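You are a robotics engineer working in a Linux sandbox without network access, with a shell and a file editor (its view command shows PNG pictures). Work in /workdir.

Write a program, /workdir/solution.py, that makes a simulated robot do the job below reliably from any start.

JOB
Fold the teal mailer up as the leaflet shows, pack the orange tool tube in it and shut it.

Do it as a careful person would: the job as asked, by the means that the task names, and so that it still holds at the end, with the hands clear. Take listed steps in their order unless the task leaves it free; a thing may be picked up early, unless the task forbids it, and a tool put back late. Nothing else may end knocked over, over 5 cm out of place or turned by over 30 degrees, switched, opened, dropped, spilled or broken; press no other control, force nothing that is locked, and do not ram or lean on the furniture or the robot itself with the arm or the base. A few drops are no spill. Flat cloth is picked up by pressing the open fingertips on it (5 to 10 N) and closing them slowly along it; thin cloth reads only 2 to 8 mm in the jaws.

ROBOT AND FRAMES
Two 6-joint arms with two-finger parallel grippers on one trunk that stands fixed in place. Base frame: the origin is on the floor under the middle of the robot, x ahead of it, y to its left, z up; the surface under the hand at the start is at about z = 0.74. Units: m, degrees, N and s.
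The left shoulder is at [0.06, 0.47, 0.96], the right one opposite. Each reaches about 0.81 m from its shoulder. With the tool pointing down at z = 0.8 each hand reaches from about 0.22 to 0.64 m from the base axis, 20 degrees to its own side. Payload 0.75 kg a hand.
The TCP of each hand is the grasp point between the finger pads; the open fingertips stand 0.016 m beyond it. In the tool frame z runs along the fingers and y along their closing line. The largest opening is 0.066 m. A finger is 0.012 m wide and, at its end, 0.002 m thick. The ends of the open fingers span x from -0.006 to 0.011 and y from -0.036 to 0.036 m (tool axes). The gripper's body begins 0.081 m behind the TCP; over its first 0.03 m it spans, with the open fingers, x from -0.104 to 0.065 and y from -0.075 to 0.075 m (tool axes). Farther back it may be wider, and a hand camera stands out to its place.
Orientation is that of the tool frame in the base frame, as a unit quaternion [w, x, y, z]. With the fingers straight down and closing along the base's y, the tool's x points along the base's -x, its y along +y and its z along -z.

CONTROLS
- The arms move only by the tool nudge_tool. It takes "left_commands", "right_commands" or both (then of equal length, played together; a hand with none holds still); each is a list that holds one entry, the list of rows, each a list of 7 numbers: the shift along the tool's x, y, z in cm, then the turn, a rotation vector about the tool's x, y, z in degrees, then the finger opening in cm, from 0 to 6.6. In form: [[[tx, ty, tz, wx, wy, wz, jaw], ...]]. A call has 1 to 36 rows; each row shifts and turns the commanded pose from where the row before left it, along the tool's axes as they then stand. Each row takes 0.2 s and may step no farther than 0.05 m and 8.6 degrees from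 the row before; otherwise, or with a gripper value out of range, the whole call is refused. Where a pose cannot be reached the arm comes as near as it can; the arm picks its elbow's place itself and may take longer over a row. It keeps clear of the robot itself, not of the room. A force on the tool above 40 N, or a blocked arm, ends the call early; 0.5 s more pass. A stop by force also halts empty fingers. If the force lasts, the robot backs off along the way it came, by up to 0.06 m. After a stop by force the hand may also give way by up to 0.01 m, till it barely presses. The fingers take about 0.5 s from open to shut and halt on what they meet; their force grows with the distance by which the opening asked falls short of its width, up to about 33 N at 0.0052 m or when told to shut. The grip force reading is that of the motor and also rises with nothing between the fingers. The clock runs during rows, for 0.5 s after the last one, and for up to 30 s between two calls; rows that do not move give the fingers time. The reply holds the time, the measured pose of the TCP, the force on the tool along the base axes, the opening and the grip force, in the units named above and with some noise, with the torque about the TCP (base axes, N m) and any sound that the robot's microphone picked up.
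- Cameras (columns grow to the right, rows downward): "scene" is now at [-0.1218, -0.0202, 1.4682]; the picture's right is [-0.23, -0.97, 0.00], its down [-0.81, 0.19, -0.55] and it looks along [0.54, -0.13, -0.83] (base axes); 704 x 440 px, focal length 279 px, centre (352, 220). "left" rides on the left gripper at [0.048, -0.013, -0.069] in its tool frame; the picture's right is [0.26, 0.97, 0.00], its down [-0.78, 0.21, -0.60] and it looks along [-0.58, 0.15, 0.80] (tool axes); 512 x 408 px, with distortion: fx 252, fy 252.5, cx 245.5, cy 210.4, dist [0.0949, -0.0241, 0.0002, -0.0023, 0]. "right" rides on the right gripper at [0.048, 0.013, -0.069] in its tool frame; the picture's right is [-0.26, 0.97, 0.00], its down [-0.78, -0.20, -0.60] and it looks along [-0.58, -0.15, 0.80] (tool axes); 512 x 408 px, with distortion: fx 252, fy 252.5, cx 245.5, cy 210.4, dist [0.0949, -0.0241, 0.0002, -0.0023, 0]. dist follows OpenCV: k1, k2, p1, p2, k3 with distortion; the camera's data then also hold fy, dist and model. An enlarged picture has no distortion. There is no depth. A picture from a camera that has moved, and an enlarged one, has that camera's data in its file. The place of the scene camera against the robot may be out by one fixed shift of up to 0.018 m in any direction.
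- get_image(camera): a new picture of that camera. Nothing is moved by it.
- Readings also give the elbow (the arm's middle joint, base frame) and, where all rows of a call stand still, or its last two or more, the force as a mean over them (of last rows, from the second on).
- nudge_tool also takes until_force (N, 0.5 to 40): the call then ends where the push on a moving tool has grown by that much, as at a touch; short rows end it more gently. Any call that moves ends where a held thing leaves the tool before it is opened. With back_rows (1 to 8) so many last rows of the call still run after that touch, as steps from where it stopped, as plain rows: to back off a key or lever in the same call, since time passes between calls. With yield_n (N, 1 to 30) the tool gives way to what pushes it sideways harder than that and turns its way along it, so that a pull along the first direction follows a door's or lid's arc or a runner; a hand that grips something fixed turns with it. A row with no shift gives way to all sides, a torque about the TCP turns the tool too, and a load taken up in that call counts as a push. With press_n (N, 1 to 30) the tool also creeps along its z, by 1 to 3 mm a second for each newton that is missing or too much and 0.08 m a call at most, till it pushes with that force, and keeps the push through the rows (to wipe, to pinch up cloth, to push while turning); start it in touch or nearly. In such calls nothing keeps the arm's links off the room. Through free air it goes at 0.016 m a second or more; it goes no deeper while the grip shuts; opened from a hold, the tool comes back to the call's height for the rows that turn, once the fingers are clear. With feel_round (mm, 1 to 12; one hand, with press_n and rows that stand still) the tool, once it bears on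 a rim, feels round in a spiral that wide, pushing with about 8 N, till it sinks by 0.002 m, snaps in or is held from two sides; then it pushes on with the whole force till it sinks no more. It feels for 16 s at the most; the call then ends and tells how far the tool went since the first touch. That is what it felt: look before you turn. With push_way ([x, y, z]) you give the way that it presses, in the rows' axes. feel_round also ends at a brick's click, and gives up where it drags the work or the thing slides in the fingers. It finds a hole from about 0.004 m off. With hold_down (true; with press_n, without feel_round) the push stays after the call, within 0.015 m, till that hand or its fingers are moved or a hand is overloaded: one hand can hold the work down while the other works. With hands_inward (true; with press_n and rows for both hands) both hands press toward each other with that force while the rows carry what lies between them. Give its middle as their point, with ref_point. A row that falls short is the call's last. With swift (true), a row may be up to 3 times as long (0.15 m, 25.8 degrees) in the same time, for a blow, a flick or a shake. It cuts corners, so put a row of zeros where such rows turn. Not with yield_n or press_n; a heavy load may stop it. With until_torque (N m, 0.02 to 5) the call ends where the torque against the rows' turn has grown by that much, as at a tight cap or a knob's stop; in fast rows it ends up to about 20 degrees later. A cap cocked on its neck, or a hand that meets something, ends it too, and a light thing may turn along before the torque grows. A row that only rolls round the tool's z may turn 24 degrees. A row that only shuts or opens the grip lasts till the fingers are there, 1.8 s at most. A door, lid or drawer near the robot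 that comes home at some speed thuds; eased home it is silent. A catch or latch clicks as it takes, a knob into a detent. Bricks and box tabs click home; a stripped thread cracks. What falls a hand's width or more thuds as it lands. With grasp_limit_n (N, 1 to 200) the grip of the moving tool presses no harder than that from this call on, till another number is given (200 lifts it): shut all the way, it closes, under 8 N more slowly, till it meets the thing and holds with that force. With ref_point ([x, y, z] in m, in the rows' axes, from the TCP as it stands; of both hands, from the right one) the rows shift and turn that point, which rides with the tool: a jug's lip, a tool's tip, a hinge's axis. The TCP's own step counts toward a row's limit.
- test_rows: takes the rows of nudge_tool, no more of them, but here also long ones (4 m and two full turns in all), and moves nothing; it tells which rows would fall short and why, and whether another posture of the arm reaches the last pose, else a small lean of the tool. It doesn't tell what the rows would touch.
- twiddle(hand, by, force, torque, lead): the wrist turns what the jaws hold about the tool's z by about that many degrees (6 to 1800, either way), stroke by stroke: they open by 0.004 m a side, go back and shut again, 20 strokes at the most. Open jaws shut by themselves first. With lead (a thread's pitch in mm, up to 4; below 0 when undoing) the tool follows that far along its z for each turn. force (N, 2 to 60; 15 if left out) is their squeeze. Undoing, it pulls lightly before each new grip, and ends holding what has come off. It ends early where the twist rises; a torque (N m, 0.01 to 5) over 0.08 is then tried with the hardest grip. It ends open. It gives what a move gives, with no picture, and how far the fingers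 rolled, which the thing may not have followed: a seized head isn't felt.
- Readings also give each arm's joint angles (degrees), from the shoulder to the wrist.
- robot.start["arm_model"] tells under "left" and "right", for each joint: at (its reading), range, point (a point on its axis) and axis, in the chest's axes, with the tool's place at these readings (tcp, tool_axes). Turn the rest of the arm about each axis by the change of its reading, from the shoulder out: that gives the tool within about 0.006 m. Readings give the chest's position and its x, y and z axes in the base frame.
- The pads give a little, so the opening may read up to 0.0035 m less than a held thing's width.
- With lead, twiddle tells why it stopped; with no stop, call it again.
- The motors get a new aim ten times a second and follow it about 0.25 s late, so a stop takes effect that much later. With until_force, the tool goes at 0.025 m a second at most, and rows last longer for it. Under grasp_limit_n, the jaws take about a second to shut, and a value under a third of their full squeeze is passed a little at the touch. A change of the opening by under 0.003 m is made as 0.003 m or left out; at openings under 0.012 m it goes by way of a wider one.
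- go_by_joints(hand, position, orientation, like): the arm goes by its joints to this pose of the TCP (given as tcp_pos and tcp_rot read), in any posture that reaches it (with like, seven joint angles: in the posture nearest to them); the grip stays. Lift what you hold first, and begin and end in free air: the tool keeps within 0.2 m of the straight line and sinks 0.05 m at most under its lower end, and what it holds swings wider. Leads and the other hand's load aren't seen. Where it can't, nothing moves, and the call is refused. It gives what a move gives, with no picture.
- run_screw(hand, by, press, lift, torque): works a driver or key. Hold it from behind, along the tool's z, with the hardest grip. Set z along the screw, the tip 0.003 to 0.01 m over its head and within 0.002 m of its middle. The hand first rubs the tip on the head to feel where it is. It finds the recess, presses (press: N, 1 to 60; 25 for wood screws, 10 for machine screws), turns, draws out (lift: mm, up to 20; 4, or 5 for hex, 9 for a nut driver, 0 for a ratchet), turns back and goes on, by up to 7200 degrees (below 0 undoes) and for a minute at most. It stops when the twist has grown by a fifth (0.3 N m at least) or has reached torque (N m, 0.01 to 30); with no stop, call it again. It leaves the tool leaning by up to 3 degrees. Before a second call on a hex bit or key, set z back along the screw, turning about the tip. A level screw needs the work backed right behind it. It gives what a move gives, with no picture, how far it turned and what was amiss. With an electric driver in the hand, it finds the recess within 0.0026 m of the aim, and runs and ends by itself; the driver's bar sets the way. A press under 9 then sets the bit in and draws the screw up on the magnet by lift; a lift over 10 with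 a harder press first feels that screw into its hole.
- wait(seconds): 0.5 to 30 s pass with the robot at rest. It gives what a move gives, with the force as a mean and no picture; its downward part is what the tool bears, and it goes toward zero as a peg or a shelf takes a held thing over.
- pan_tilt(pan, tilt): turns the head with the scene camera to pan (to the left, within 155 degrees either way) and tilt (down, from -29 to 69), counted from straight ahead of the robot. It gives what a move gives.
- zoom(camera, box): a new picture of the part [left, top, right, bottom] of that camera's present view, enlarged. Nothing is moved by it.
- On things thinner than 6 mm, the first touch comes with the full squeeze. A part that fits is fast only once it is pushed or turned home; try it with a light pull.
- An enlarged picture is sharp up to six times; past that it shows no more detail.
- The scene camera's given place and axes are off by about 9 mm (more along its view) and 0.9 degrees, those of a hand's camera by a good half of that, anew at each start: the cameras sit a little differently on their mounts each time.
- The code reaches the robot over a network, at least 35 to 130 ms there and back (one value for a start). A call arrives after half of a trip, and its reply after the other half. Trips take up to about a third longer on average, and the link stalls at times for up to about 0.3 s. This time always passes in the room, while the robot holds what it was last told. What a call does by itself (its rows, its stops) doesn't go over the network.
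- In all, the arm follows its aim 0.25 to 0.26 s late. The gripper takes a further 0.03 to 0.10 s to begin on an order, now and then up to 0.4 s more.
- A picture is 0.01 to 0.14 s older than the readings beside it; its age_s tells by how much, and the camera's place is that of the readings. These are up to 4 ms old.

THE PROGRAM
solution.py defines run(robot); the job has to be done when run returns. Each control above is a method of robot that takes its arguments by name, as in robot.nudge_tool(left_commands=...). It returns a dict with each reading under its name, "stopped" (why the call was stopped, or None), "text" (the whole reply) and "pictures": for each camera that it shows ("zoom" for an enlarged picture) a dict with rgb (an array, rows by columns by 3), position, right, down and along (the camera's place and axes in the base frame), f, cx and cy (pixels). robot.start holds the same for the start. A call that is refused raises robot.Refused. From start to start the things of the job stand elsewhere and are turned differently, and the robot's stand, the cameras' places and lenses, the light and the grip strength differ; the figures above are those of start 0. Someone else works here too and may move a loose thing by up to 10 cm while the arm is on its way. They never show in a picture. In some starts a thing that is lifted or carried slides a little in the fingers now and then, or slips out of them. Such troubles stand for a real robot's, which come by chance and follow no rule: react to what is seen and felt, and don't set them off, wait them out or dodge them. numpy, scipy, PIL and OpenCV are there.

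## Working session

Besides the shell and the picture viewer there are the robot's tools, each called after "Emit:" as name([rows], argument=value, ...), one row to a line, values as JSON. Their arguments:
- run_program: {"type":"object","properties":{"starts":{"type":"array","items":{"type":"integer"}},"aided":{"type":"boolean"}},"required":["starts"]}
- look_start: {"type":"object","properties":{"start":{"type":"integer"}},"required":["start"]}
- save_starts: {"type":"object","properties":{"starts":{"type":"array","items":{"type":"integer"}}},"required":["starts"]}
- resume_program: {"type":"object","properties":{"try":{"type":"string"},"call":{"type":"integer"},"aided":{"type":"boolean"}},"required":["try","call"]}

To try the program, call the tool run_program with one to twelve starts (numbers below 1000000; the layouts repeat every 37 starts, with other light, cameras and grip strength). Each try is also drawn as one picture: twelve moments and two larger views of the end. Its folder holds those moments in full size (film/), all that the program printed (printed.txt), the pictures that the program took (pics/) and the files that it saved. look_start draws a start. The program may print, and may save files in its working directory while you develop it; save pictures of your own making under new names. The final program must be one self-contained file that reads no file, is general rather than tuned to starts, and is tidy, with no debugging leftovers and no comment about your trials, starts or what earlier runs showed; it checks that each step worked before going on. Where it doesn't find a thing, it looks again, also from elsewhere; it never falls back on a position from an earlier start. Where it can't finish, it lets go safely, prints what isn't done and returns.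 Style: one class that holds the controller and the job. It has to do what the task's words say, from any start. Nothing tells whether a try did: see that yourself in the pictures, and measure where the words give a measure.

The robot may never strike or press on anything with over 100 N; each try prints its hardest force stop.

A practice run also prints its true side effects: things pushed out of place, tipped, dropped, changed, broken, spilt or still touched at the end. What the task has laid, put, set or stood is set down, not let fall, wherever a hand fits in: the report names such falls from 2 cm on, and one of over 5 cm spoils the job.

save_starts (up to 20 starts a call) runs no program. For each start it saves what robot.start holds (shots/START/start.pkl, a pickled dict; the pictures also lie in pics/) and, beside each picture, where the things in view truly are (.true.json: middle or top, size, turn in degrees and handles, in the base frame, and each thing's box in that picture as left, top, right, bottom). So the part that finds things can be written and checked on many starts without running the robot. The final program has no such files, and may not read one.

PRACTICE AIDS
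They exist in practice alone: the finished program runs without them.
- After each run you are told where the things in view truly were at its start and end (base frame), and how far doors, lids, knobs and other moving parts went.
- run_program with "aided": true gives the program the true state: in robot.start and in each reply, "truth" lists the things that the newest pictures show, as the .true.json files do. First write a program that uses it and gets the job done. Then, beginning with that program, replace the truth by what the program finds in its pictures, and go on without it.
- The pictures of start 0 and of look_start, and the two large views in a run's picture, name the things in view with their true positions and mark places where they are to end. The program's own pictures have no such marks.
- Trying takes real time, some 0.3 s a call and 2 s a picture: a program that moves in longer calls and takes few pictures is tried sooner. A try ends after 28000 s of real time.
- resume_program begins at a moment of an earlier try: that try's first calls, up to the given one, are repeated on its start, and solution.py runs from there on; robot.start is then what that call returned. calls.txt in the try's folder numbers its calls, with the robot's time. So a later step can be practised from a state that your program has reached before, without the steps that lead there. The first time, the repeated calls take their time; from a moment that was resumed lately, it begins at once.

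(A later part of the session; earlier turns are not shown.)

Emit:
run_program(starts=[155,160,158,174,153,156,157,161], aided=true)

```text
start 155: the program ran to its end; ended at 1062 s after 701 calls; force stops 0; side effects: none; picture: runs/092_start155/film.png
truly, at the start (base frame, m): teal mailer middle [0.402, -0.082, 0.741], turned -127.0 degrees; orange tool tube middle [0.518, 0.199, 0.753], turned 27.0 degrees; teal mailer inside top [0.405, -0.084, 0.743], turned -127.0 degrees; teal mailer right outer wall middle [0.33, -0.178, 0.741], turned to -0.0 degrees (shut 90.0, open 0.0); teal mailer right wall top middle [0.312, -0.202, 0.741], turned to 0.0 degrees (shut 90.0, open 0.0); teal mailer right inner wall middle [0.294, -0.225, 0.741], turned to 0.0 degrees (shut 90.0, open 0.0); teal mailer right front ear middle [0.268, -0.125, 0.741], turned to -0.0 degrees (shut 90.0, open 0.0); teal mailer left front ear middle [0.405, 0.059, 0.741], turned to -0.0 degrees (shut 90.0, open 0.0); teal mailer right back ear middle [0.398, -0.223, 0.741], turned to 0.0 degrees (shut 90.0, open 0.0); teal mailer front wall middle [0.336, -0.032, 0.741], turned to 0.0 degrees (shut 90.0, open 0.0); teal mailer back wall middle [0.468, -0.132, 0.741], turned to -0.0 degrees (shut 90.0, open 0.0); teal mailer left wall top middle [0.492, 0.038, 0.741], turned to 0.0 degrees (shut 90.0, open 0.0); teal mailer left outer wall middle [0.474, 0.014, 0.741], turned to -0.0 degrees (shut 90.0, open 0.0); teal mailer left inner wall middle [0.509, 0.062, 0.741], turned to 0.0 degrees (shut 90.0, open 0.0); teal mailer right lid wing middle [0.474, -0.262, 0.741], turned to 0.0 degrees (shut 90.0, open 0.0); red hose plug middle [0.334, -0.369, 0.747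], turned 0.0 degrees
truly, at the end (base frame, m): teal mailer middle [0.386, -0.002, 0.741], turned -89.0 degrees; teal mailer inside top [0.39, -0.002, 0.743], turned -89.0 degrees; teal mailer left wall top middle [0.385, 0.088, 0.794], turned to 92.9 degrees (shut 90.0, open 0.0); teal mailer right wall top middle [0.388, -0.092, 0.794], turned to 92.5 degrees (shut 90.0, open 0.0); teal mailer left back ear middle [0.416, 0.089, 0.766], turned to 89.5 degrees (shut 90.0, open 0.0); yellow hose plug middle [0.424, -0.389, 0.747], turned 0.0 degrees; teal mailer left outer wall middle [0.385, 0.092, 0.768], turned to 89.5 degrees (shut 90.0, open 0.0); teal mailer left inner wall middle [0.385, 0.085, 0.768], turned to 86.3 degrees (shut 90.0, open 0.0); teal mailer left lid wing middle [0.385, 0.077, 0.773], turned to 98.4 degrees (shut 90.0, open 0.0); teal mailer right outer wall middle [0.388, -0.095, 0.768], turned to 89.5 degrees (shut 90.0, open 0.0); teal mailer right lid wing middle [0.388, -0.081, 0.773], turned to 98.4 degrees (shut 90.0, open 0.0); teal mailer right inner wall middle [0.388, -0.088, 0.768], turned to 86.7 degrees (shut 90.0, open 0.0); blue hose plug middle [0.379, -0.394, 0.747], turned 0.0 degrees; teal mailer left front ear middle [0.353, 0.088, 0.767], turned to 89.5 degrees (shut 90.0, open 0.0); teal mailer right front ear middle [0.356, -0.092, 0.767], turned to 89.5 degrees (shut 90.0, open 0.0); red hose plug middle [0.334, -0.369, 0.747], turned 0.0 degrees
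truly, parts that move: teal mailer right outer wall turns from 90 (shut) to 0 (open) degrees: -0 at the start, -0.1 to 90.5 on the way, 89.5 at the end; teal mailer right wall top turns from 90 (shut) to 0 (open) degrees: 0 at the start, -0.4 to 99.2 on the way, 92.5 at the end; teal mailer right inner wall turns from 90 (shut) to 0 (open) degrees: 0 at the start, -0.5 to 105.7 on the way, 86.7 at the end; teal mailer right front ear turns from 90 (shut) to 0 (open) degrees: -0 at the start, -57.1 to 172 on the way, 89.5 at the end; teal mailer left front ear turns from 90 (shut) to 0 (open) degrees: -0 at the start, -57.1 to 172 on the way, 89.5 at the end; teal mailer right back ear turns from 90 (shut) to 0 (open) degrees: 0 at the start, -30 to 172 on the way, 89.5 at the end; teal mailer front wall turns from 90 (shut) to 0 (open) degrees: 0 at the start, 0 to 156.1 on the way, 89.3 at the end; teal mailer back wall turns from 90 (shut) to 0 (open) degrees: -0 at the start, -0 to 148.6 on the way, 91.1 at the end
While trying to slide the mailer: a hand fell short of its way
FINISHED 1061.9
{'slide the mailer': 5}

start 160: the program ran to its end; ended at 1109 s after 715 calls; force stops 0; side effects: none; picture: runs/092_start160/film.png
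truly, at the start (base frame, m): teal mailer middle [0.392, -0.112, 0.741], turned -127.0 degrees; orange tool tube middle [0.545, 0.103, 0.753], turned 5.0 degrees; teal mailer inside top [0.395, -0.114, 0.743], turned -127.0 degrees; drilled hub middle [0.439, 0.638, 0.754], turned -110.0 degrees; teal mailer right outer wall middle [0.32, -0.208, 0.741], turned to -0.0 degrees (shut 90.0, open 0.0); teal mailer right front ear middle [0.258, -0.155, 0.741], turned to -0.0 degrees (shut 90.0, open 0.0); teal mailer right wall top middle [0.302, -0.232, 0.741], turned to 0.0 degrees (shut 90.0, open 0.0); teal mailer right inner wall middle [0.285, -0.256, 0.741], turned to 0.0 degrees (shut 90.0, open 0.0); teal mailer right back ear middle [0.389, -0.253, 0.741], turned to 0.0 degrees (shut 90.0, open 0.0); teal mailer front wall middle [0.326, -0.062, 0.741], turned to 0.0 degrees (shut 90.0, open 0.0); pin block middle [0.478, 0.535, 0.752], turned -90.0 degrees; teal mailer back wall middle [0.459, -0.162, 0.741], turned to -0.0 degrees (shut 90.0, open 0.0); teal mailer right lid wing middle [0.464, -0.292, 0.741], turned to 0.0 degrees (shut 90.0, open 0.0); studded hub middle [0.457, 0.917, 0.764], turned -76.0 degrees; teal mailer lid middle [0.524, -0.21, 0.741], turned to -0.0 degrees (shut 90.0, open 0.0); teal mailer left outer wall middle [0.464, -0.016, 0.741], turned to -0.0 degrees (shut 90.0, open 0.0)
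truly, at the end (base frame, m): teal mailer middle [0.395, 0.018, 0.741], turned -90.0 degrees; orange tool tube middle [0.388, 0.02, 0.756], turned 90.0 degrees; teal mailer inside top [0.399, 0.018, 0.743], turned -90.0 degrees; teal mailer left wall top middle [0.395, 0.108, 0.795], turned to 85.9 degrees (shut 90.0, open 0.0); teal mailer left back ear middle [0.426, 0.108, 0.766], turned to 89.5 degrees (shut 90.0, open 0.0); teal mailer left outer wall middle [0.395, 0.112, 0.768], turned to 89.5 degrees (shut 90.0, open 0.0); teal mailer left inner wall middle [0.395, 0.105, 0.769], turned to 93.3 degrees (shut 90.0, open 0.0); pin block middle [0.478, 0.535, 0.752], turned -90.0 degrees; teal mailer left lid wing middle [0.395, 0.097, 0.773], turned to 98.0 degrees (shut 90.0, open 0.0); teal mailer right wall top middle [0.395, -0.072, 0.794], turned to 93.4 degrees (shut 90.0, open 0.0); teal mailer left front ear middle [0.363, 0.108, 0.767], turned to 89.5 degrees (shut 90.0, open 0.0); teal mailer right outer wall middle [0.395, -0.075, 0.768], turned to 89.5 degrees (shut 90.0, open 0.0); teal mailer right lid wing middle [0.395, -0.061, 0.773], turned to 98.3 degrees (shut 90.0, open 0.0); teal mailer right inner wall middle [0.395, -0.068, 0.768], turned to 85.8 degrees (shut 90.0, open 0.0); teal mailer right front ear middle [0.363, -0.072, 0.767], turned to 89.5 degrees (shut 90.0, open 0.0); teal mailer lid middle [0.395, 0.018, 0.792], turned to 91.2 degrees (shut 90.0, open 0.0)
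truly, parts that move: teal mailer right outer wall turns from 90 (shut) to 0 (open) degrees: -0 at the start, -0.1 to 90.5 on the way, 89.5 at the end; teal mailer right front ear turns from 90 (shut) to 0 (open) degrees: -0 at the start, -57.9 to 172 on the way, 89.5 at the end; teal mailer right wall top turns from 90 (shut) to 0 (open) degrees: 0 at the start, -0.3 to 99.4 on the way, 93.4 at the end; teal mailer right inner wall turns from 90 (shut) to 0 (open) degrees: 0 at the start, -1.5 to 109.4 on the way, 85.8 at the end; teal mailer right back ear turns from 90 (shut) to 0 (open) degrees: 0 at the start, -31 to 172 on the way, 89.5 at the end; teal mailer front wall turns from 90 (shut) to 0 (open) degrees: 0 at the start, 0 to 156.3 on the way, 89.3 at the end; teal mailer back wall turns from 90 (shut) to 0 (open) degrees: -0 at the start, -0 to 148.9 on the way, 91.1 at the end; teal mailer right lid wing turns from 90 (shut) to 0 (open) degrees: 0 at the start, -2 to 172 on the way, 98.3 at the end
While trying to slide the mailer: a hand fell short of its way
While trying to fold the right side: the right flap did not come up
FINISHED 1109.2
{'slide the mailer': 5, 'fold the right side': 2}

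start 158: the program ran to its end; ended at 1137 s after 748 calls; force stops 0; side effects: none; picture: runs/092_start158/film.png
truly, at the start (base frame, m): teal mailer middle [0.321, -0.136, 0.742], turned -56.0 degrees; orange tool tube middle [0.473, 0.027, 0.756], turned 171.0 degrees; teal mailer inside top [0.324, -0.134, 0.743], turned -56.0 degrees; teal mailer left back ear middle [0.324, 0.005, 0.742], turned to 0.0 degrees (shut 90.0, open 0.0); teal mailer left inner wall middle [0.22, 0.012, 0.742], turned to -0.0 degrees (shut 90.0, open 0.0); teal mailer left wall top middle [0.237, -0.012, 0.742], turned to -0.0 degrees (shut 90.0, open 0.0); teal mailer left outer wall middle [0.253, -0.037, 0.742], turned to 0.0 degrees (shut 90.0, open 0.0); teal mailer left lid wing middle [0.401, 0.041, 0.741], turned to 0.0 degrees (shut 90.0, open 0.0); teal mailer right inner wall middle [0.421, -0.284, 0.742], turned to -0.0 degrees (shut 90.0, open 0.0); teal mailer right front ear middle [0.317, -0.277, 0.742], turned to -0.0 degrees (shut 90.0, open 0.0); teal mailer right wall top middle [0.405, -0.26, 0.742], turned to -0.0 degrees (shut 90.0, open 0.0); teal mailer right outer wall middle [0.388, -0.235, 0.742], turned to -0.0 degrees (shut 90.0, open 0.0); teal mailer back wall middle [0.39, -0.089, 0.742], turned to -0.0 degrees (shut 90.0, open 0.0); red hose plug middle [0.334, -0.519, 0.747], turned 0.0 degrees; teal mailer lid middle [0.457, -0.044, 0.741], turned to -0.0 degrees (shut 90.0, open 0.0); teal mailer right back ear middle [0.453, -0.185, 0.742], turned to -0.0 degrees (shut 90.0, open 0.0)
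truly, at the end (base frame, m): teal mailer middle [0.397, 0.003, 0.741], turned -86.0 degrees; orange tool tube middle [0.391, 0.003, 0.756], turned 95.0 degrees; teal mailer inside top [0.401, 0.003, 0.743], turned -86.0 degrees; pin block middle [0.428, 0.485, 0.752], turned -90.0 degrees; leaflet middle [0.723, -0.257, 0.873], turned -97.0 degrees; teal mailer right wall top middle [0.404, -0.087, 0.794], turned to 92.7 degrees (shut 90.0, open 0.0); teal mailer left wall top middle [0.39, 0.093, 0.794], turned to 92.6 degrees (shut 90.0, open 0.0); teal mailer left back ear middle [0.421, 0.095, 0.766], turned to 89.5 degrees (shut 90.0, open 0.0); teal mailer left outer wall middle [0.389, 0.096, 0.768], turned to 89.5 degrees (shut 90.0, open 0.0); teal mailer right outer wall middle [0.404, -0.09, 0.768], turned to 89.5 degrees (shut 90.0, open 0.0); teal mailer left inner wall middle [0.39, 0.089, 0.768], turned to 86.6 degrees (shut 90.0, open 0.0); teal mailer left lid wing middle [0.391, 0.082, 0.773], turned to 98.4 degrees (shut 90.0, open 0.0); teal mailer right lid wing middle [0.403, -0.076, 0.773], turned to 98.3 degrees (shut 90.0, open 0.0); teal mailer right inner wall middle [0.403, -0.083, 0.768], turned to 86.5 degrees (shut 90.0, open 0.0); teal mailer right front ear middle [0.372, -0.089, 0.767], turned to 89.5 degrees (shut 90.0, open 0.0); teal mailer left front ear middle [0.358, 0.09, 0.767], turned to 89.5 degrees (shut 90.0, open 0.0)
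truly, parts that move: teal mailer left back ear turns from 90 (shut) to 0 (open) degrees: 0 at the start, -38 to 172 on the way, 89.5 at the end; teal mailer left inner wall turns from 90 (shut) to 0 (open) degrees: -0 at the start, -0.1 to 113.5 on the way, 86.6 at the end; teal mailer left wall top turns from 90 (shut) to 0 (open) degrees: -0 at the start, -0.3 to 98.6 on the way, 92.6 at the end; teal mailer left outer wall turns from 90 (shut) to 0 (open) degrees: 0 at the start, -0.1 to 90.6 on the way, 89.5 at the end; teal mailer left lid wing turns from 90 (shut) to 0 (open) degrees: 0 at the start, -4.8 to 172 on the way, 98.4 at the end; teal mailer right inner wall turns from 90 (shut) to 0 (open) degrees: -0 at the start, -0.4 to 109.1 on the way, 86.5 at the end; teal mailer right front ear turns from 90 (shut) to 0 (open) degrees: -0 at the start, -51.2 to 172 on the way, 89.5 at the end; teal mailer right wall top turns from 90 (shut) to 0 (open) degrees: -0 at the start, -0.3 to 99.3 on the way, 92.7 at the end
While trying to raise the front wall: the left front ear did not come up
While trying to raise the front wall: the front wall has slipped from the jaws
FINISHED 1137.0
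{'slide the mailer': 5, 'raise the front wall': 3}

start 174: the program ran to its end; ended at 1005 s after 676 calls; force stops 0; side effects: none; picture: runs/092_start174/film.png
truly, at the start (base frame, m): teal mailer middle [0.341, -0.22, 0.741], turned -72.0 degrees; orange tool tube middle [0.503, 0.016, 0.753], turned 171.0 degrees; teal mailer inside top [0.344, -0.219, 0.743], turned -72.0 degrees; drilled hub middle [0.389, 0.588, 0.754], turned -110.0 degrees; pin block middle [0.428, 0.485, 0.752], turned -90.0 degrees; teal mailer right inner wall middle [0.397, -0.39, 0.741], turned to 0.0 degrees (shut 90.0, open 0.0); teal mailer right wall top middle [0.388, -0.363, 0.741], turned to 0.0 degrees (shut 90.0, open 0.0); red hose plug middle [0.334, -0.519, 0.747], turned 0.0 degrees; teal mailer right outer wall middle [0.378, -0.334, 0.741], turned to -0.0 degrees (shut 90.0, open 0.0); teal mailer right front ear middle [0.299, -0.355, 0.741], turned to -0.0 degrees (shut 90.0, open 0.0); blue hose plug middle [0.379, -0.544, 0.747], turned 0.0 degrees; yellow hose plug middle [0.424, -0.539, 0.747], turned 0.0 degrees; teal mailer right back ear middle [0.454, -0.303, 0.741], turned to 0.0 degrees (shut 90.0, open 0.0); studded hub middle [0.407, 0.867, 0.764], turned -76.0 degrees; teal mailer front wall middle [0.262, -0.247, 0.741], turned to 0.0 degrees (shut 90.0, open 0.0); bushed flex ring middle [0.518, 0.855, 0.746], turned -65.0 degrees
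truly, at the end (base frame, m): teal mailer middle [0.398, 0.0, 0.741], turned -87.0 degrees; orange tool tube middle [0.392, -0.002, 0.756], turned 94.0 degrees; teal mailer inside top [0.402, 0.0, 0.743], turned -87.0 degrees; pin block middle [0.428, 0.485, 0.752], turned -90.0 degrees; teal mailer left wall top middle [0.393, 0.09, 0.794], turned to 93.2 degrees (shut 90.0, open 0.0); leaflet middle [0.733, -0.198, 0.873], turned -94.0 degrees; teal mailer left back ear middle [0.424, 0.092, 0.766], turned to 89.5 degrees (shut 90.0, open 0.0); teal mailer right wall top middle [0.402, -0.09, 0.794], turned to 93.3 degrees (shut 90.0, open 0.0); teal mailer left outer wall middle [0.393, 0.094, 0.768], turned to 89.5 degrees (shut 90.0, open 0.0); teal mailer left inner wall middle [0.393, 0.087, 0.768], turned to 86.0 degrees (shut 90.0, open 0.0); teal mailer left lid wing middle [0.394, 0.079, 0.773], turned to 98.4 degrees (shut 90.0, open 0.0); teal mailer left front ear middle [0.361, 0.089, 0.767], turned to 89.5 degrees (shut 90.0, open 0.0); teal mailer right outer wall middle [0.403, -0.093, 0.768], turned to 89.5 degrees (shut 90.0, open 0.0); teal mailer right lid wing middle [0.402, -0.079, 0.773], turned to 98.2 degrees (shut 90.0, open 0.0); teal mailer right inner wall middle [0.402, -0.086, 0.768], turned to 85.9 degrees (shut 90.0, open 0.0); teal mailer right front ear middle [0.37, -0.091, 0.767], turned to 89.5 degrees (shut 90.0, open 0.0)
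truly, parts that move: teal mailer right inner wall turns from 90 (shut) to 0 (open) degrees: 0 at the start, 0 to 106.3 on the way, 85.9 at the end; teal mailer right wall top turns from 90 (shut) to 0 (open) degrees: 0 at the start, -0.3 to 99.3 on the way, 93.3 at the end; teal mailer right outer wall turns from 90 (shut) to 0 (open) degrees: -0 at the start, -0.1 to 90.5 on the way, 89.5 at the end; teal mailer right front ear turns from 90 (shut) to 0 (open) degrees: -0 at the start, -48.1 to 172 on the way, 89.5 at the end; teal mailer right back ear turns from 90 (shut) to 0 (open) degrees: 0 at the start, -27.6 to 172 on the way, 89.5 at the end; teal mailer front wall turns from 90 (shut) to 0 (open) degrees: 0 at the start, 0 to 153.5 on the way, 89.3 at the end; teal mailer right lid wing turns from 90 (shut) to 0 (open) degrees: 0 at the start, -1.8 to 172 on the way, 98.2 at the end; teal mailer back wall turns from 90 (shut) to 0 (open) degrees: -0 at the start, -0 to 147.5 on the way, 91.2 at the end
FINISHED 1005.1
{'slide the mailer': 5}

start 153: the program ran to its end; ended at 1072 s after 693 calls; force stops 0; side effects: none; picture: runs/092_start153/film.png
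truly, at the start (base frame, m): teal mailer middle [0.279, -0.017, 0.742], turned -78.0 degrees; orange tool tube middle [0.539, 0.054, 0.756], turned -9.0 degrees; teal mailer inside top [0.283, -0.016, 0.743], turned -78.0 degrees; teal mailer right outer wall middle [0.304, -0.135, 0.742], turned to -0.0 degrees (shut 90.0, open 0.0); teal mailer right wall top middle [0.31, -0.164, 0.742], turned to -0.0 degrees (shut 90.0, open 0.0); teal mailer right inner wall middle [0.316, -0.192, 0.742], turned to -0.0 degrees (shut 90.0, open 0.0); teal mailer right back ear middle [0.383, -0.112, 0.742], turned to -0.0 degrees (shut 90.0, open 0.0); teal mailer left back ear middle [0.335, 0.112, 0.742], turned to -0.0 degrees (shut 90.0, open 0.0); teal mailer left lid wing middle [0.42, 0.116, 0.742], turned to 0.0 degrees (shut 90.0, open 0.0); teal mailer right front ear middle [0.223, -0.146, 0.742], turned to -0.0 degrees (shut 90.0, open 0.0); teal mailer left inner wall middle [0.241, 0.158, 0.742], turned to 0.0 degrees (shut 90.0, open 0.0); teal mailer left wall top middle [0.247, 0.129, 0.742], turned to -0.0 degrees (shut 90.0, open 0.0); teal mailer back wall middle [0.36, 0.0, 0.742], turned to 0.0 degrees (shut 90.0, open 0.0); teal mailer left outer wall middle [0.254, 0.1, 0.742], turned to -0.0 degrees (shut 90.0, open 0.0); teal mailer right lid wing middle [0.462, -0.081, 0.742], turned to -0.0 degrees (shut 90.0, open 0.0); teal mailer front wall middle [0.198, -0.035, 0.742], turned to 0.0 degrees (shut 90.0, open 0.0)
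truly, at the end (base frame, m): teal mailer middle [0.385, 0.005, 0.741], turned -90.0 degrees; teal mailer inside top [0.389, 0.005, 0.743], turned -90.0 degrees; teal mailer left wall top middle [0.385, 0.095, 0.794], turned to 91.7 degrees (shut 90.0, open 0.0); pin block middle [0.428, 0.535, 0.752], turned -90.0 degrees; teal mailer left back ear middle [0.416, 0.096, 0.766], turned to 89.5 degrees (shut 90.0, open 0.0); teal mailer left outer wall middle [0.385, 0.099, 0.768], turned to 89.5 degrees (shut 90.0, open 0.0); teal mailer right wall top middle [0.386, -0.085, 0.794], turned to 92.9 degrees (shut 90.0, open 0.0); leaflet middle [0.743, -0.194, 0.873], turned -92.0 degrees; teal mailer left inner wall middle [0.385, 0.092, 0.768], turned to 87.5 degrees (shut 90.0, open 0.0); teal mailer left lid wing middle [0.385, 0.085, 0.773], turned to 96.1 degrees (shut 90.0, open 0.0); teal mailer left front ear middle [0.353, 0.095, 0.767], turned to 89.5 degrees (shut 90.0, open 0.0); teal mailer right outer wall middle [0.386, -0.088, 0.768], turned to 89.5 degrees (shut 90.0, open 0.0); teal mailer right lid wing middle [0.386, -0.075, 0.773], turned to 96.1 degrees (shut 90.0, open 0.0); teal mailer right inner wall middle [0.386, -0.081, 0.768], turned to 86.4 degrees (shut 90.0, open 0.0); yellow hose plug middle [0.424, -0.489, 0.747], turned 0.0 degrees; teal mailer right front ear middle [0.354, -0.085, 0.767], turned to 89.5 degrees (shut 90.0, open 0.0)
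truly, parts that move: teal mailer right outer wall turns from 90 (shut) to 0 (open) degrees: -0 at the start, -0.9 to 90.5 on the way, 89.5 at the end; teal mailer right wall top turns from 90 (shut) to 0 (open) degrees: -0 at the start, -0.3 to 98.9 on the way, 92.9 at the end; teal mailer right inner wall turns from 90 (shut) to 0 (open) degrees: -0 at the start, -0 to 115.8 on the way, 86.4 at the end; teal mailer right back ear turns from 90 (shut) to 0 (open) degrees: -0 at the start, -36.5 to 172 on the way, 89.5 at the end; teal mailer left back ear turns from 90 (shut) to 0 (open) degrees: -0 at the start, -36.4 to 172 on the way, 89.5 at the end; teal mailer left lid wing turns from 90 (shut) to 0 (open) degrees: 0 at the start, -2.5 to 172 on the way, 96.1 at the end; teal mailer right front ear turns from 90 (shut) to 0 (open) degrees: -0 at the start, -39.8 to 172 on the way, 89.5 at the end; teal mailer left inner wall turns from 90 (shut) to 0 (open) degrees: 0 at the start, -1.1 to 116.2 on the way, 87.5 at the end
FINISHED 1071.4
{'slide the mailer': 5, 'bring the back wall upright for the left side': 2}

start 156: the program ran to its end; ended at 1004 s after 647 calls; force stops 0; side effects: none; picture: runs/092_start156/film.png
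truly, at the start (base frame, m): teal mailer middle [0.317, -0.044, 0.741], turned -118.0 degrees; orange tool tube middle [0.542, 0.089, 0.753], turned -12.0 degrees; teal mailer inside top [0.32, -0.046, 0.743], turned -118.0 degrees; drilled hub middle [0.389, 0.688, 0.754], turned -110.0 degrees; teal mailer right back ear middle [0.336, -0.183, 0.741], turned to 0.0 degrees (shut 90.0, open 0.0); teal mailer right lid wing middle [0.417, -0.21, 0.741], turned to 0.0 degrees (shut 90.0, open 0.0); teal mailer back wall middle [0.391, -0.082, 0.741], turned to -0.0 degrees (shut 90.0, open 0.0); teal mailer lid middle [0.463, -0.12, 0.741], turned to -0.0 degrees (shut 90.0, open 0.0); teal mailer right outer wall middle [0.261, -0.15, 0.741], turned to -0.0 degrees (shut 90.0, open 0.0); pin block middle [0.428, 0.585, 0.752], turned -90.0 degrees; teal mailer right wall top middle [0.247, -0.177, 0.741], turned to 0.0 degrees (shut 90.0, open 0.0); teal mailer right inner wall middle [0.234, -0.203, 0.741], turned to 0.0 degrees (shut 90.0, open 0.0); teal mailer tuck flap middle [0.531, -0.156, 0.741], turned to -0.0 degrees (shut 90.0, open 0.0); teal mailer left lid wing middle [0.511, -0.031, 0.741], turned to 0.0 degrees (shut 90.0, open 0.0); teal mailer left back ear middle [0.442, 0.02, 0.741], turned to 0.0 degrees (shut 90.0, open 0.0); teal mailer front wall middle [0.244, -0.006, 0.741], turned to 0.0 degrees (shut 90.0, open 0.0)
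truly, at the end (base frame, m): teal mailer middle [0.386, 0.018, 0.741], turned -88.0 degrees; teal mailer inside top [0.39, 0.018, 0.743], turned -88.0 degrees; teal mailer left wall top middle [0.382, 0.108, 0.794], turned to 92.6 degrees (shut 90.0, open 0.0); teal mailer left back ear middle [0.413, 0.109, 0.766], turned to 89.5 degrees (shut 90.0, open 0.0); teal mailer left outer wall middle [0.382, 0.111, 0.768], turned to 89.5 degrees (shut 90.0, open 0.0); teal mailer right wall top middle [0.389, -0.073, 0.794], turned to 92.6 degrees (shut 90.0, open 0.0); teal mailer left inner wall middle [0.382, 0.104, 0.768], turned to 86.6 degrees (shut 90.0, open 0.0); teal mailer left lid wing middle [0.383, 0.097, 0.773], turned to 98.3 degrees (shut 90.0, open 0.0); teal mailer left front ear middle [0.35, 0.106, 0.767], turned to 89.5 degrees (shut 90.0, open 0.0); yellow hose plug middle [0.425, -0.439, 0.747], turned 0.0 degrees; teal mailer right outer wall middle [0.389, -0.076, 0.768], turned to 89.5 degrees (shut 90.0, open 0.0); teal mailer right inner wall middle [0.389, -0.069, 0.768], turned to 86.6 degrees (shut 90.0, open 0.0); teal mailer right lid wing middle [0.389, -0.062, 0.773], turned to 98.3 degrees (shut 90.0, open 0.0); blue hose plug middle [0.38, -0.444, 0.747], turned 0.0 degrees; teal mailer right front ear middle [0.357, -0.074, 0.767], turned to 89.5 degrees (shut 90.0, open 0.0); red hose plug middle [0.335, -0.419, 0.747], turned 0.0 degrees
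truly, parts that move: teal mailer right back ear turns from 90 (shut) to 0 (open) degrees: 0 at the start, -44.7 to 172 on the way, 89.5 at the end; teal mailer right lid wing turns from 90 (shut) to 0 (open) degrees: 0 at the start, -1.8 to 172 on the way, 98.3 at the end; teal mailer back wall turns from 90 (shut) to 0 (open) degrees: -0 at the start, -0 to 152.4 on the way, 91 at the end; teal mailer lid turns from 90 (shut) to 0 (open) degrees: -0 at the start, -6.2 to 91.4 on the way, 91.4 at the end; teal mailer right outer wall turns from 90 (shut) to 0 (open) degrees: -0 at the start, -0.1 to 90.5 on the way, 89.5 at the end; teal mailer right wall top turns from 90 (shut) to 0 (open) degrees: 0 at the start, -0.3 to 99.2 on the way, 92.6 at the end; teal mailer right inner wall turns from 90 (shut) to 0 (open) degrees: 0 at the start, -0.2 to 111.4 on the way, 86.6 at the end; teal mailer tuck flap turns from 90 (shut) to 0 (open) degrees: -0 at the start, -0 to 120.7 on the way, 88.1 at the end
FINISHED 1003.8
{'slide the mailer': 3}

start 157: the program ran to its end; ended at 1015 s after 658 calls; force stops 0; side effects: none; picture: runs/092_start157/film.png
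truly, at the start (base frame, m): teal mailer middle [0.313, 0.0, 0.741], turned -81.0 degrees; orange tool tube middle [0.516, 0.224, 0.753], turned -32.0 degrees; teal mailer inside top [0.317, 0.001, 0.743], turned -81.0 degrees; teal mailer left inner wall middle [0.285, 0.177, 0.741], turned to 0.0 degrees (shut 90.0, open 0.0); teal mailer right outer wall middle [0.331, -0.118, 0.741], turned to -0.0 degrees (shut 90.0, open 0.0); teal mailer left back ear middle [0.376, 0.126, 0.741], turned to 0.0 degrees (shut 90.0, open 0.0); teal mailer right wall top middle [0.336, -0.148, 0.741], turned to 0.0 degrees (shut 90.0, open 0.0); teal mailer left lid wing middle [0.461, 0.126, 0.741], turned to 0.0 degrees (shut 90.0, open 0.0); teal mailer right inner wall middle [0.341, -0.177, 0.741], turned to 0.0 degrees (shut 90.0, open 0.0); teal mailer right back ear middle [0.411, -0.1, 0.741], turned to 0.0 degrees (shut 90.0, open 0.0); teal mailer left wall top middle [0.289, 0.148, 0.741], turned to 0.0 degrees (shut 90.0, open 0.0); teal mailer right front ear middle [0.25, -0.126, 0.741], turned to -0.0 degrees (shut 90.0, open 0.0); teal mailer left outer wall middle [0.294, 0.119, 0.741], turned to -0.0 degrees (shut 90.0, open 0.0); teal mailer back wall middle [0.395, 0.013, 0.741], turned to -0.0 degrees (shut 90.0, open 0.0); teal mailer front wall middle [0.231, -0.013, 0.741], turned to 0.0 degrees (shut 90.0, open 0.0); teal mailer right lid wing middle [0.492, -0.074, 0.741], turned to 0.0 degrees (shut 90.0, open 0.0)
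truly, at the end (base frame, m): teal mailer middle [0.391, 0.041, 0.741], turned -87.0 degrees; teal mailer inside top [0.395, 0.041, 0.743], turned -87.0 degrees; teal mailer left wall top middle [0.386, 0.131, 0.794], turned to 93.1 degrees (shut 90.0, open 0.0); teal mailer left back ear middle [0.417, 0.133, 0.766], turned to 89.5 degrees (shut 90.0, open 0.0); teal mailer left outer wall middle [0.386, 0.134, 0.768], turned to 89.5 degrees (shut 90.0, open 0.0); teal mailer left lid wing middle [0.386, 0.12, 0.773], turned to 98.4 degrees (shut 90.0, open 0.0); teal mailer left inner wall middle [0.386, 0.127, 0.768], turned to 86.1 degrees (shut 90.0, open 0.0); yellow hose plug middle [0.425, -0.339, 0.747], turned 0.0 degrees; teal mailer left front ear middle [0.354, 0.129, 0.767], turned to 89.5 degrees (shut 90.0, open 0.0); blue hose plug middle [0.38, -0.344, 0.747], turned 0.0 degrees; red hose plug middle [0.335, -0.319, 0.747], turned 0.0 degrees; teal mailer lid middle [0.391, 0.041, 0.792], turned to 91.2 degrees (shut 90.0, open 0.0); teal mailer right wall top middle [0.396, -0.049, 0.794], turned to 93.1 degrees (shut 90.0, open 0.0); teal mailer back wall middle [0.447, 0.044, 0.768], turned to 91.2 degrees (shut 90.0, open 0.0); teal mailer right back ear middle [0.427, -0.047, 0.766], turned to 89.5 degrees (shut 90.0, open 0.0); teal mailer right outer wall middle [0.396, -0.052, 0.768], turned to 89.5 degrees (shut 90.0, open 0.0)
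truly, parts that move: teal mailer left inner wall turns from 90 (shut) to 0 (open) degrees: 0 at the start, -0.3 to 111.5 on the way, 86.1 at the end; teal mailer right outer wall turns from 90 (shut) to 0 (open) degrees: -0 at the start, -0.1 to 90.5 on the way, 89.5 at the end; teal mailer left back ear turns from 90 (shut) to 0 (open) degrees: 0 at the start, -31.7 to 172 on the way, 89.5 at the end; teal mailer right wall top turns from 90 (shut) to 0 (open) degrees: 0 at the start, -0.3 to 99.2 on the way, 93.1 at the end; teal mailer left lid wing turns from 90 (shut) to 0 (open) degrees: 0 at the start, -3.2 to 172 on the way, 98.4 at the end; teal mailer right inner wall turns from 90 (shut) to 0 (open) degrees: 0 at the start, -1.3 to 111 on the way, 86.1 at the end; teal mailer right back ear turns from 90 (shut) to 0 (open) degrees: 0 at the start, -31.7 to 172 on the way, 89.5 at the end; teal mailer left wall top turns from 90 (shut) to 0 (open) degrees: 0 at the start, -0.3 to 98.6 on the way, 93.1 at the end
FINISHED 1015.2
{'slide the mailer': 3}

start 161: the program ran to its end; ended at 1052 s after 687 calls; force stops 0; side effects: none; picture: runs/092_start161/film.png
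truly, at the start (base frame, m): teal mailer middle [0.259, 0.133, 0.742], turned -53.0 degrees; orange tool tube middle [0.494, 0.275, 0.756], turned -32.0 degrees; teal mailer inside top [0.262, 0.136, 0.743], turned -53.0 degrees; teal mailer right front ear middle [0.264, -0.007, 0.742], turned to 0.0 degrees (shut 90.0, open 0.0); teal mailer right outer wall middle [0.332, 0.038, 0.742], turned to 0.0 degrees (shut 90.0, open 0.0); teal mailer right wall top middle [0.35, 0.014, 0.742], turned to -0.0 degrees (shut 90.0, open 0.0); teal mailer right inner wall middle [0.368, -0.009, 0.742], turned to -0.0 degrees (shut 90.0, open 0.0); teal mailer front wall middle [0.193, 0.083, 0.742], turned to 0.0 degrees (shut 90.0, open 0.0); teal mailer right back ear middle [0.393, 0.092, 0.742], turned to 0.0 degrees (shut 90.0, open 0.0); teal mailer back wall middle [0.325, 0.184, 0.742], turned to 0.0 degrees (shut 90.0, open 0.0); teal mailer right lid wing middle [0.452, 0.154, 0.742], turned to 0.0 degrees (shut 90.0, open 0.0); teal mailer left lid wing middle [0.329, 0.314, 0.742], turned to -0.0 degrees (shut 90.0, open 0.0); teal mailer left outer wall middle [0.186, 0.228, 0.742], turned to -0.0 degrees (shut 90.0, open 0.0); teal mailer lid middle [0.389, 0.233, 0.742], turned to 0.0 degrees (shut 90.0, open 0.0); pin block middle [0.378, 0.685, 0.752], turned -90.0 degrees; teal mailer left back ear middle [0.254, 0.274, 0.742], turned to -0.0 degrees (shut 90.0, open 0.0)
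truly, at the end (base frame, m): teal mailer middle [0.389, 0.037, 0.741], turned -88.0 degrees; teal mailer inside top [0.393, 0.037, 0.743], turned -88.0 degrees; teal mailer left wall top middle [0.386, 0.127, 0.794], turned to 90.5 degrees (shut 90.0, open 0.0); teal mailer left back ear middle [0.417, 0.128, 0.766], turned to 89.5 degrees (shut 90.0, open 0.0); teal mailer left outer wall middle [0.386, 0.13, 0.768], turned to 89.5 degrees (shut 90.0, open 0.0); teal mailer left inner wall middle [0.386, 0.123, 0.768], turned to 88.7 degrees (shut 90.0, open 0.0); teal mailer left lid wing middle [0.387, 0.116, 0.773], turned to 98.5 degrees (shut 90.0, open 0.0); teal mailer left front ear middle [0.354, 0.126, 0.767], turned to 89.5 degrees (shut 90.0, open 0.0); yellow hose plug middle [0.375, -0.339, 0.747], turned 0.0 degrees; blue hose plug middle [0.33, -0.344, 0.747], turned 0.0 degrees; teal mailer lid middle [0.39, 0.037, 0.792], turned to 91.4 degrees (shut 90.0, open 0.0); teal mailer right wall top middle [0.393, -0.053, 0.794], turned to 93.3 degrees (shut 90.0, open 0.0); teal mailer back wall middle [0.445, 0.039, 0.768], turned to 90.9 degrees (shut 90.0, open 0.0); teal mailer right back ear middle [0.424, -0.052, 0.766], turned to 89.5 degrees (shut 90.0, open 0.0); red hose plug middle [0.285, -0.319, 0.747], turned 0.0 degrees; teal mailer right outer wall middle [0.393, -0.057, 0.768], turned to 89.5 degrees (shut 90.0, open 0.0)
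truly, parts that move: teal mailer right front ear turns from 90 (shut) to 0 (open) degrees: 0 at the start, -49.6 to 172 on the way, 89.5 at the end; teal mailer right outer wall turns from 90 (shut) to 0 (open) degrees: 0 at the start, -0.1 to 90.5 on the way, 89.5 at the end; teal mailer right wall top turns from 90 (shut) to 0 (open) degrees: -0 at the start, -0.5 to 99.3 on the way, 93.3 at the end; teal mailer right inner wall turns from 90 (shut) to 0 (open) degrees: -0 at the start, -0.8 to 115.3 on the way, 86 at the end; teal mailer front wall turns from 90 (shut) to 0 (open) degrees: 0 at the start, 0 to 153.9 on the way, 89.4 at the end; teal mailer right back ear turns from 90 (shut) to 0 (open) degrees: 0 at the start, -37.2 to 172 on the way, 89.5 at the end; teal mailer back wall turns from 90 (shut) to 0 (open) degrees: 0 at the start, 0 to 150.4 on the way, 90.9 at the end; teal mailer right lid wing turns from 90 (shut) to 0 (open) degrees: 0 at the start, -1.7 to 172 on the way, 98.5 at the end
FINISHED 1051.9
{'slide the mailer': 4}
```

```bash
cd /workdir && ls && wc -l ctl.py see.py ops.py job.py final.py && grep -n STOP runs/092_start155/log.txt runs/092_start160/log.txt | cut -c1-600
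```

```text
__pycache__
a.txt
b.txt
build.py
c.txt
cal.pkl
cal2.pkl
cal3.pkl
cal4.pkl
cam18.pkl
cand.pkl
clr.py
core.py
ctl.py
ctl_v10.py
ctl_v12.py
ctl_v2.py
ctl_v3.py
ctl_v5.py
ctl_v6.py
dev.py
dry.py
dry2.py
dry3.py
dry4.py
dv.py
ed.py
endv.py
final.py
final_v10.py
final_v11.py
final_v12.py
flat.png
harness.py
harness_v1.py
hl.sh
job.py
job_v10.py
job_v4.py
job_v5.py
job_v6.py
kin.py
last.sh
lg.sh
lit.py
m.png
m1.py
m2.png
m2.py
mock.py
mont.py
o.txt
ops.py
ops_v1.py
ops_v10.py
ops_v12.py
ops_v2.py
ops_v3.py
ops_v4.py
ops_v5.py
ops_v6.py
ops_v7.py
ops_v8.py
ops_v9.py
pics
plot.py
pv.py
runs
see.py
see_v10.py
see_v11.py
see_v12.py
see_v3.py
see_v5.py
see_v6.py
shots
sides.py
solution.py
st.sh
start0
stub.py
t1.py
t10.py
t11.py
t12.py
t13.py
t2.py
t20.py
t21.py
t22.py
t23.py
t24.py
t25.py
t26.py
t3.py
t4.py
t5.py
t6.py
t69.py
t7.py
t70.py
t71.py
t72.py
t73.py
t74.py
t75.py
t8.py
t80.py
t9.py
tds.pkl
tds.py
tds2.pkl
tev.py
tev_new.pkl
tev_old.pkl
tneg.py
ttr.py
tvw.py
twide.py
v1.py
v10.py
v11.py
v12.py
v13.py
v14.py
v15.py
v2.py
v3.py
v4.py
v5.py
v6.py
v7.py
v8.py
v9.py
views.pkl
vis.py
ws.py
   312 ctl.py
   520 see.py
   599 ops.py
   125 job.py
  1496 final.py
  3052 total
runs/092_start155/log.txt:16:STOP #49 short ["left hand out of reach, approached as far as the arm can: row 7 (row 7: the arm would meet the robot's body; short by 0.004 m and 1.0 degrees)"]
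runs/092_start160/log.txt:18:STOP #52 short ["left hand out of reach, approached as far as the arm can: row 1 (row 1: the arm would meet the robot's body; short by 0.008 m and 1.0 degrees)"]
```

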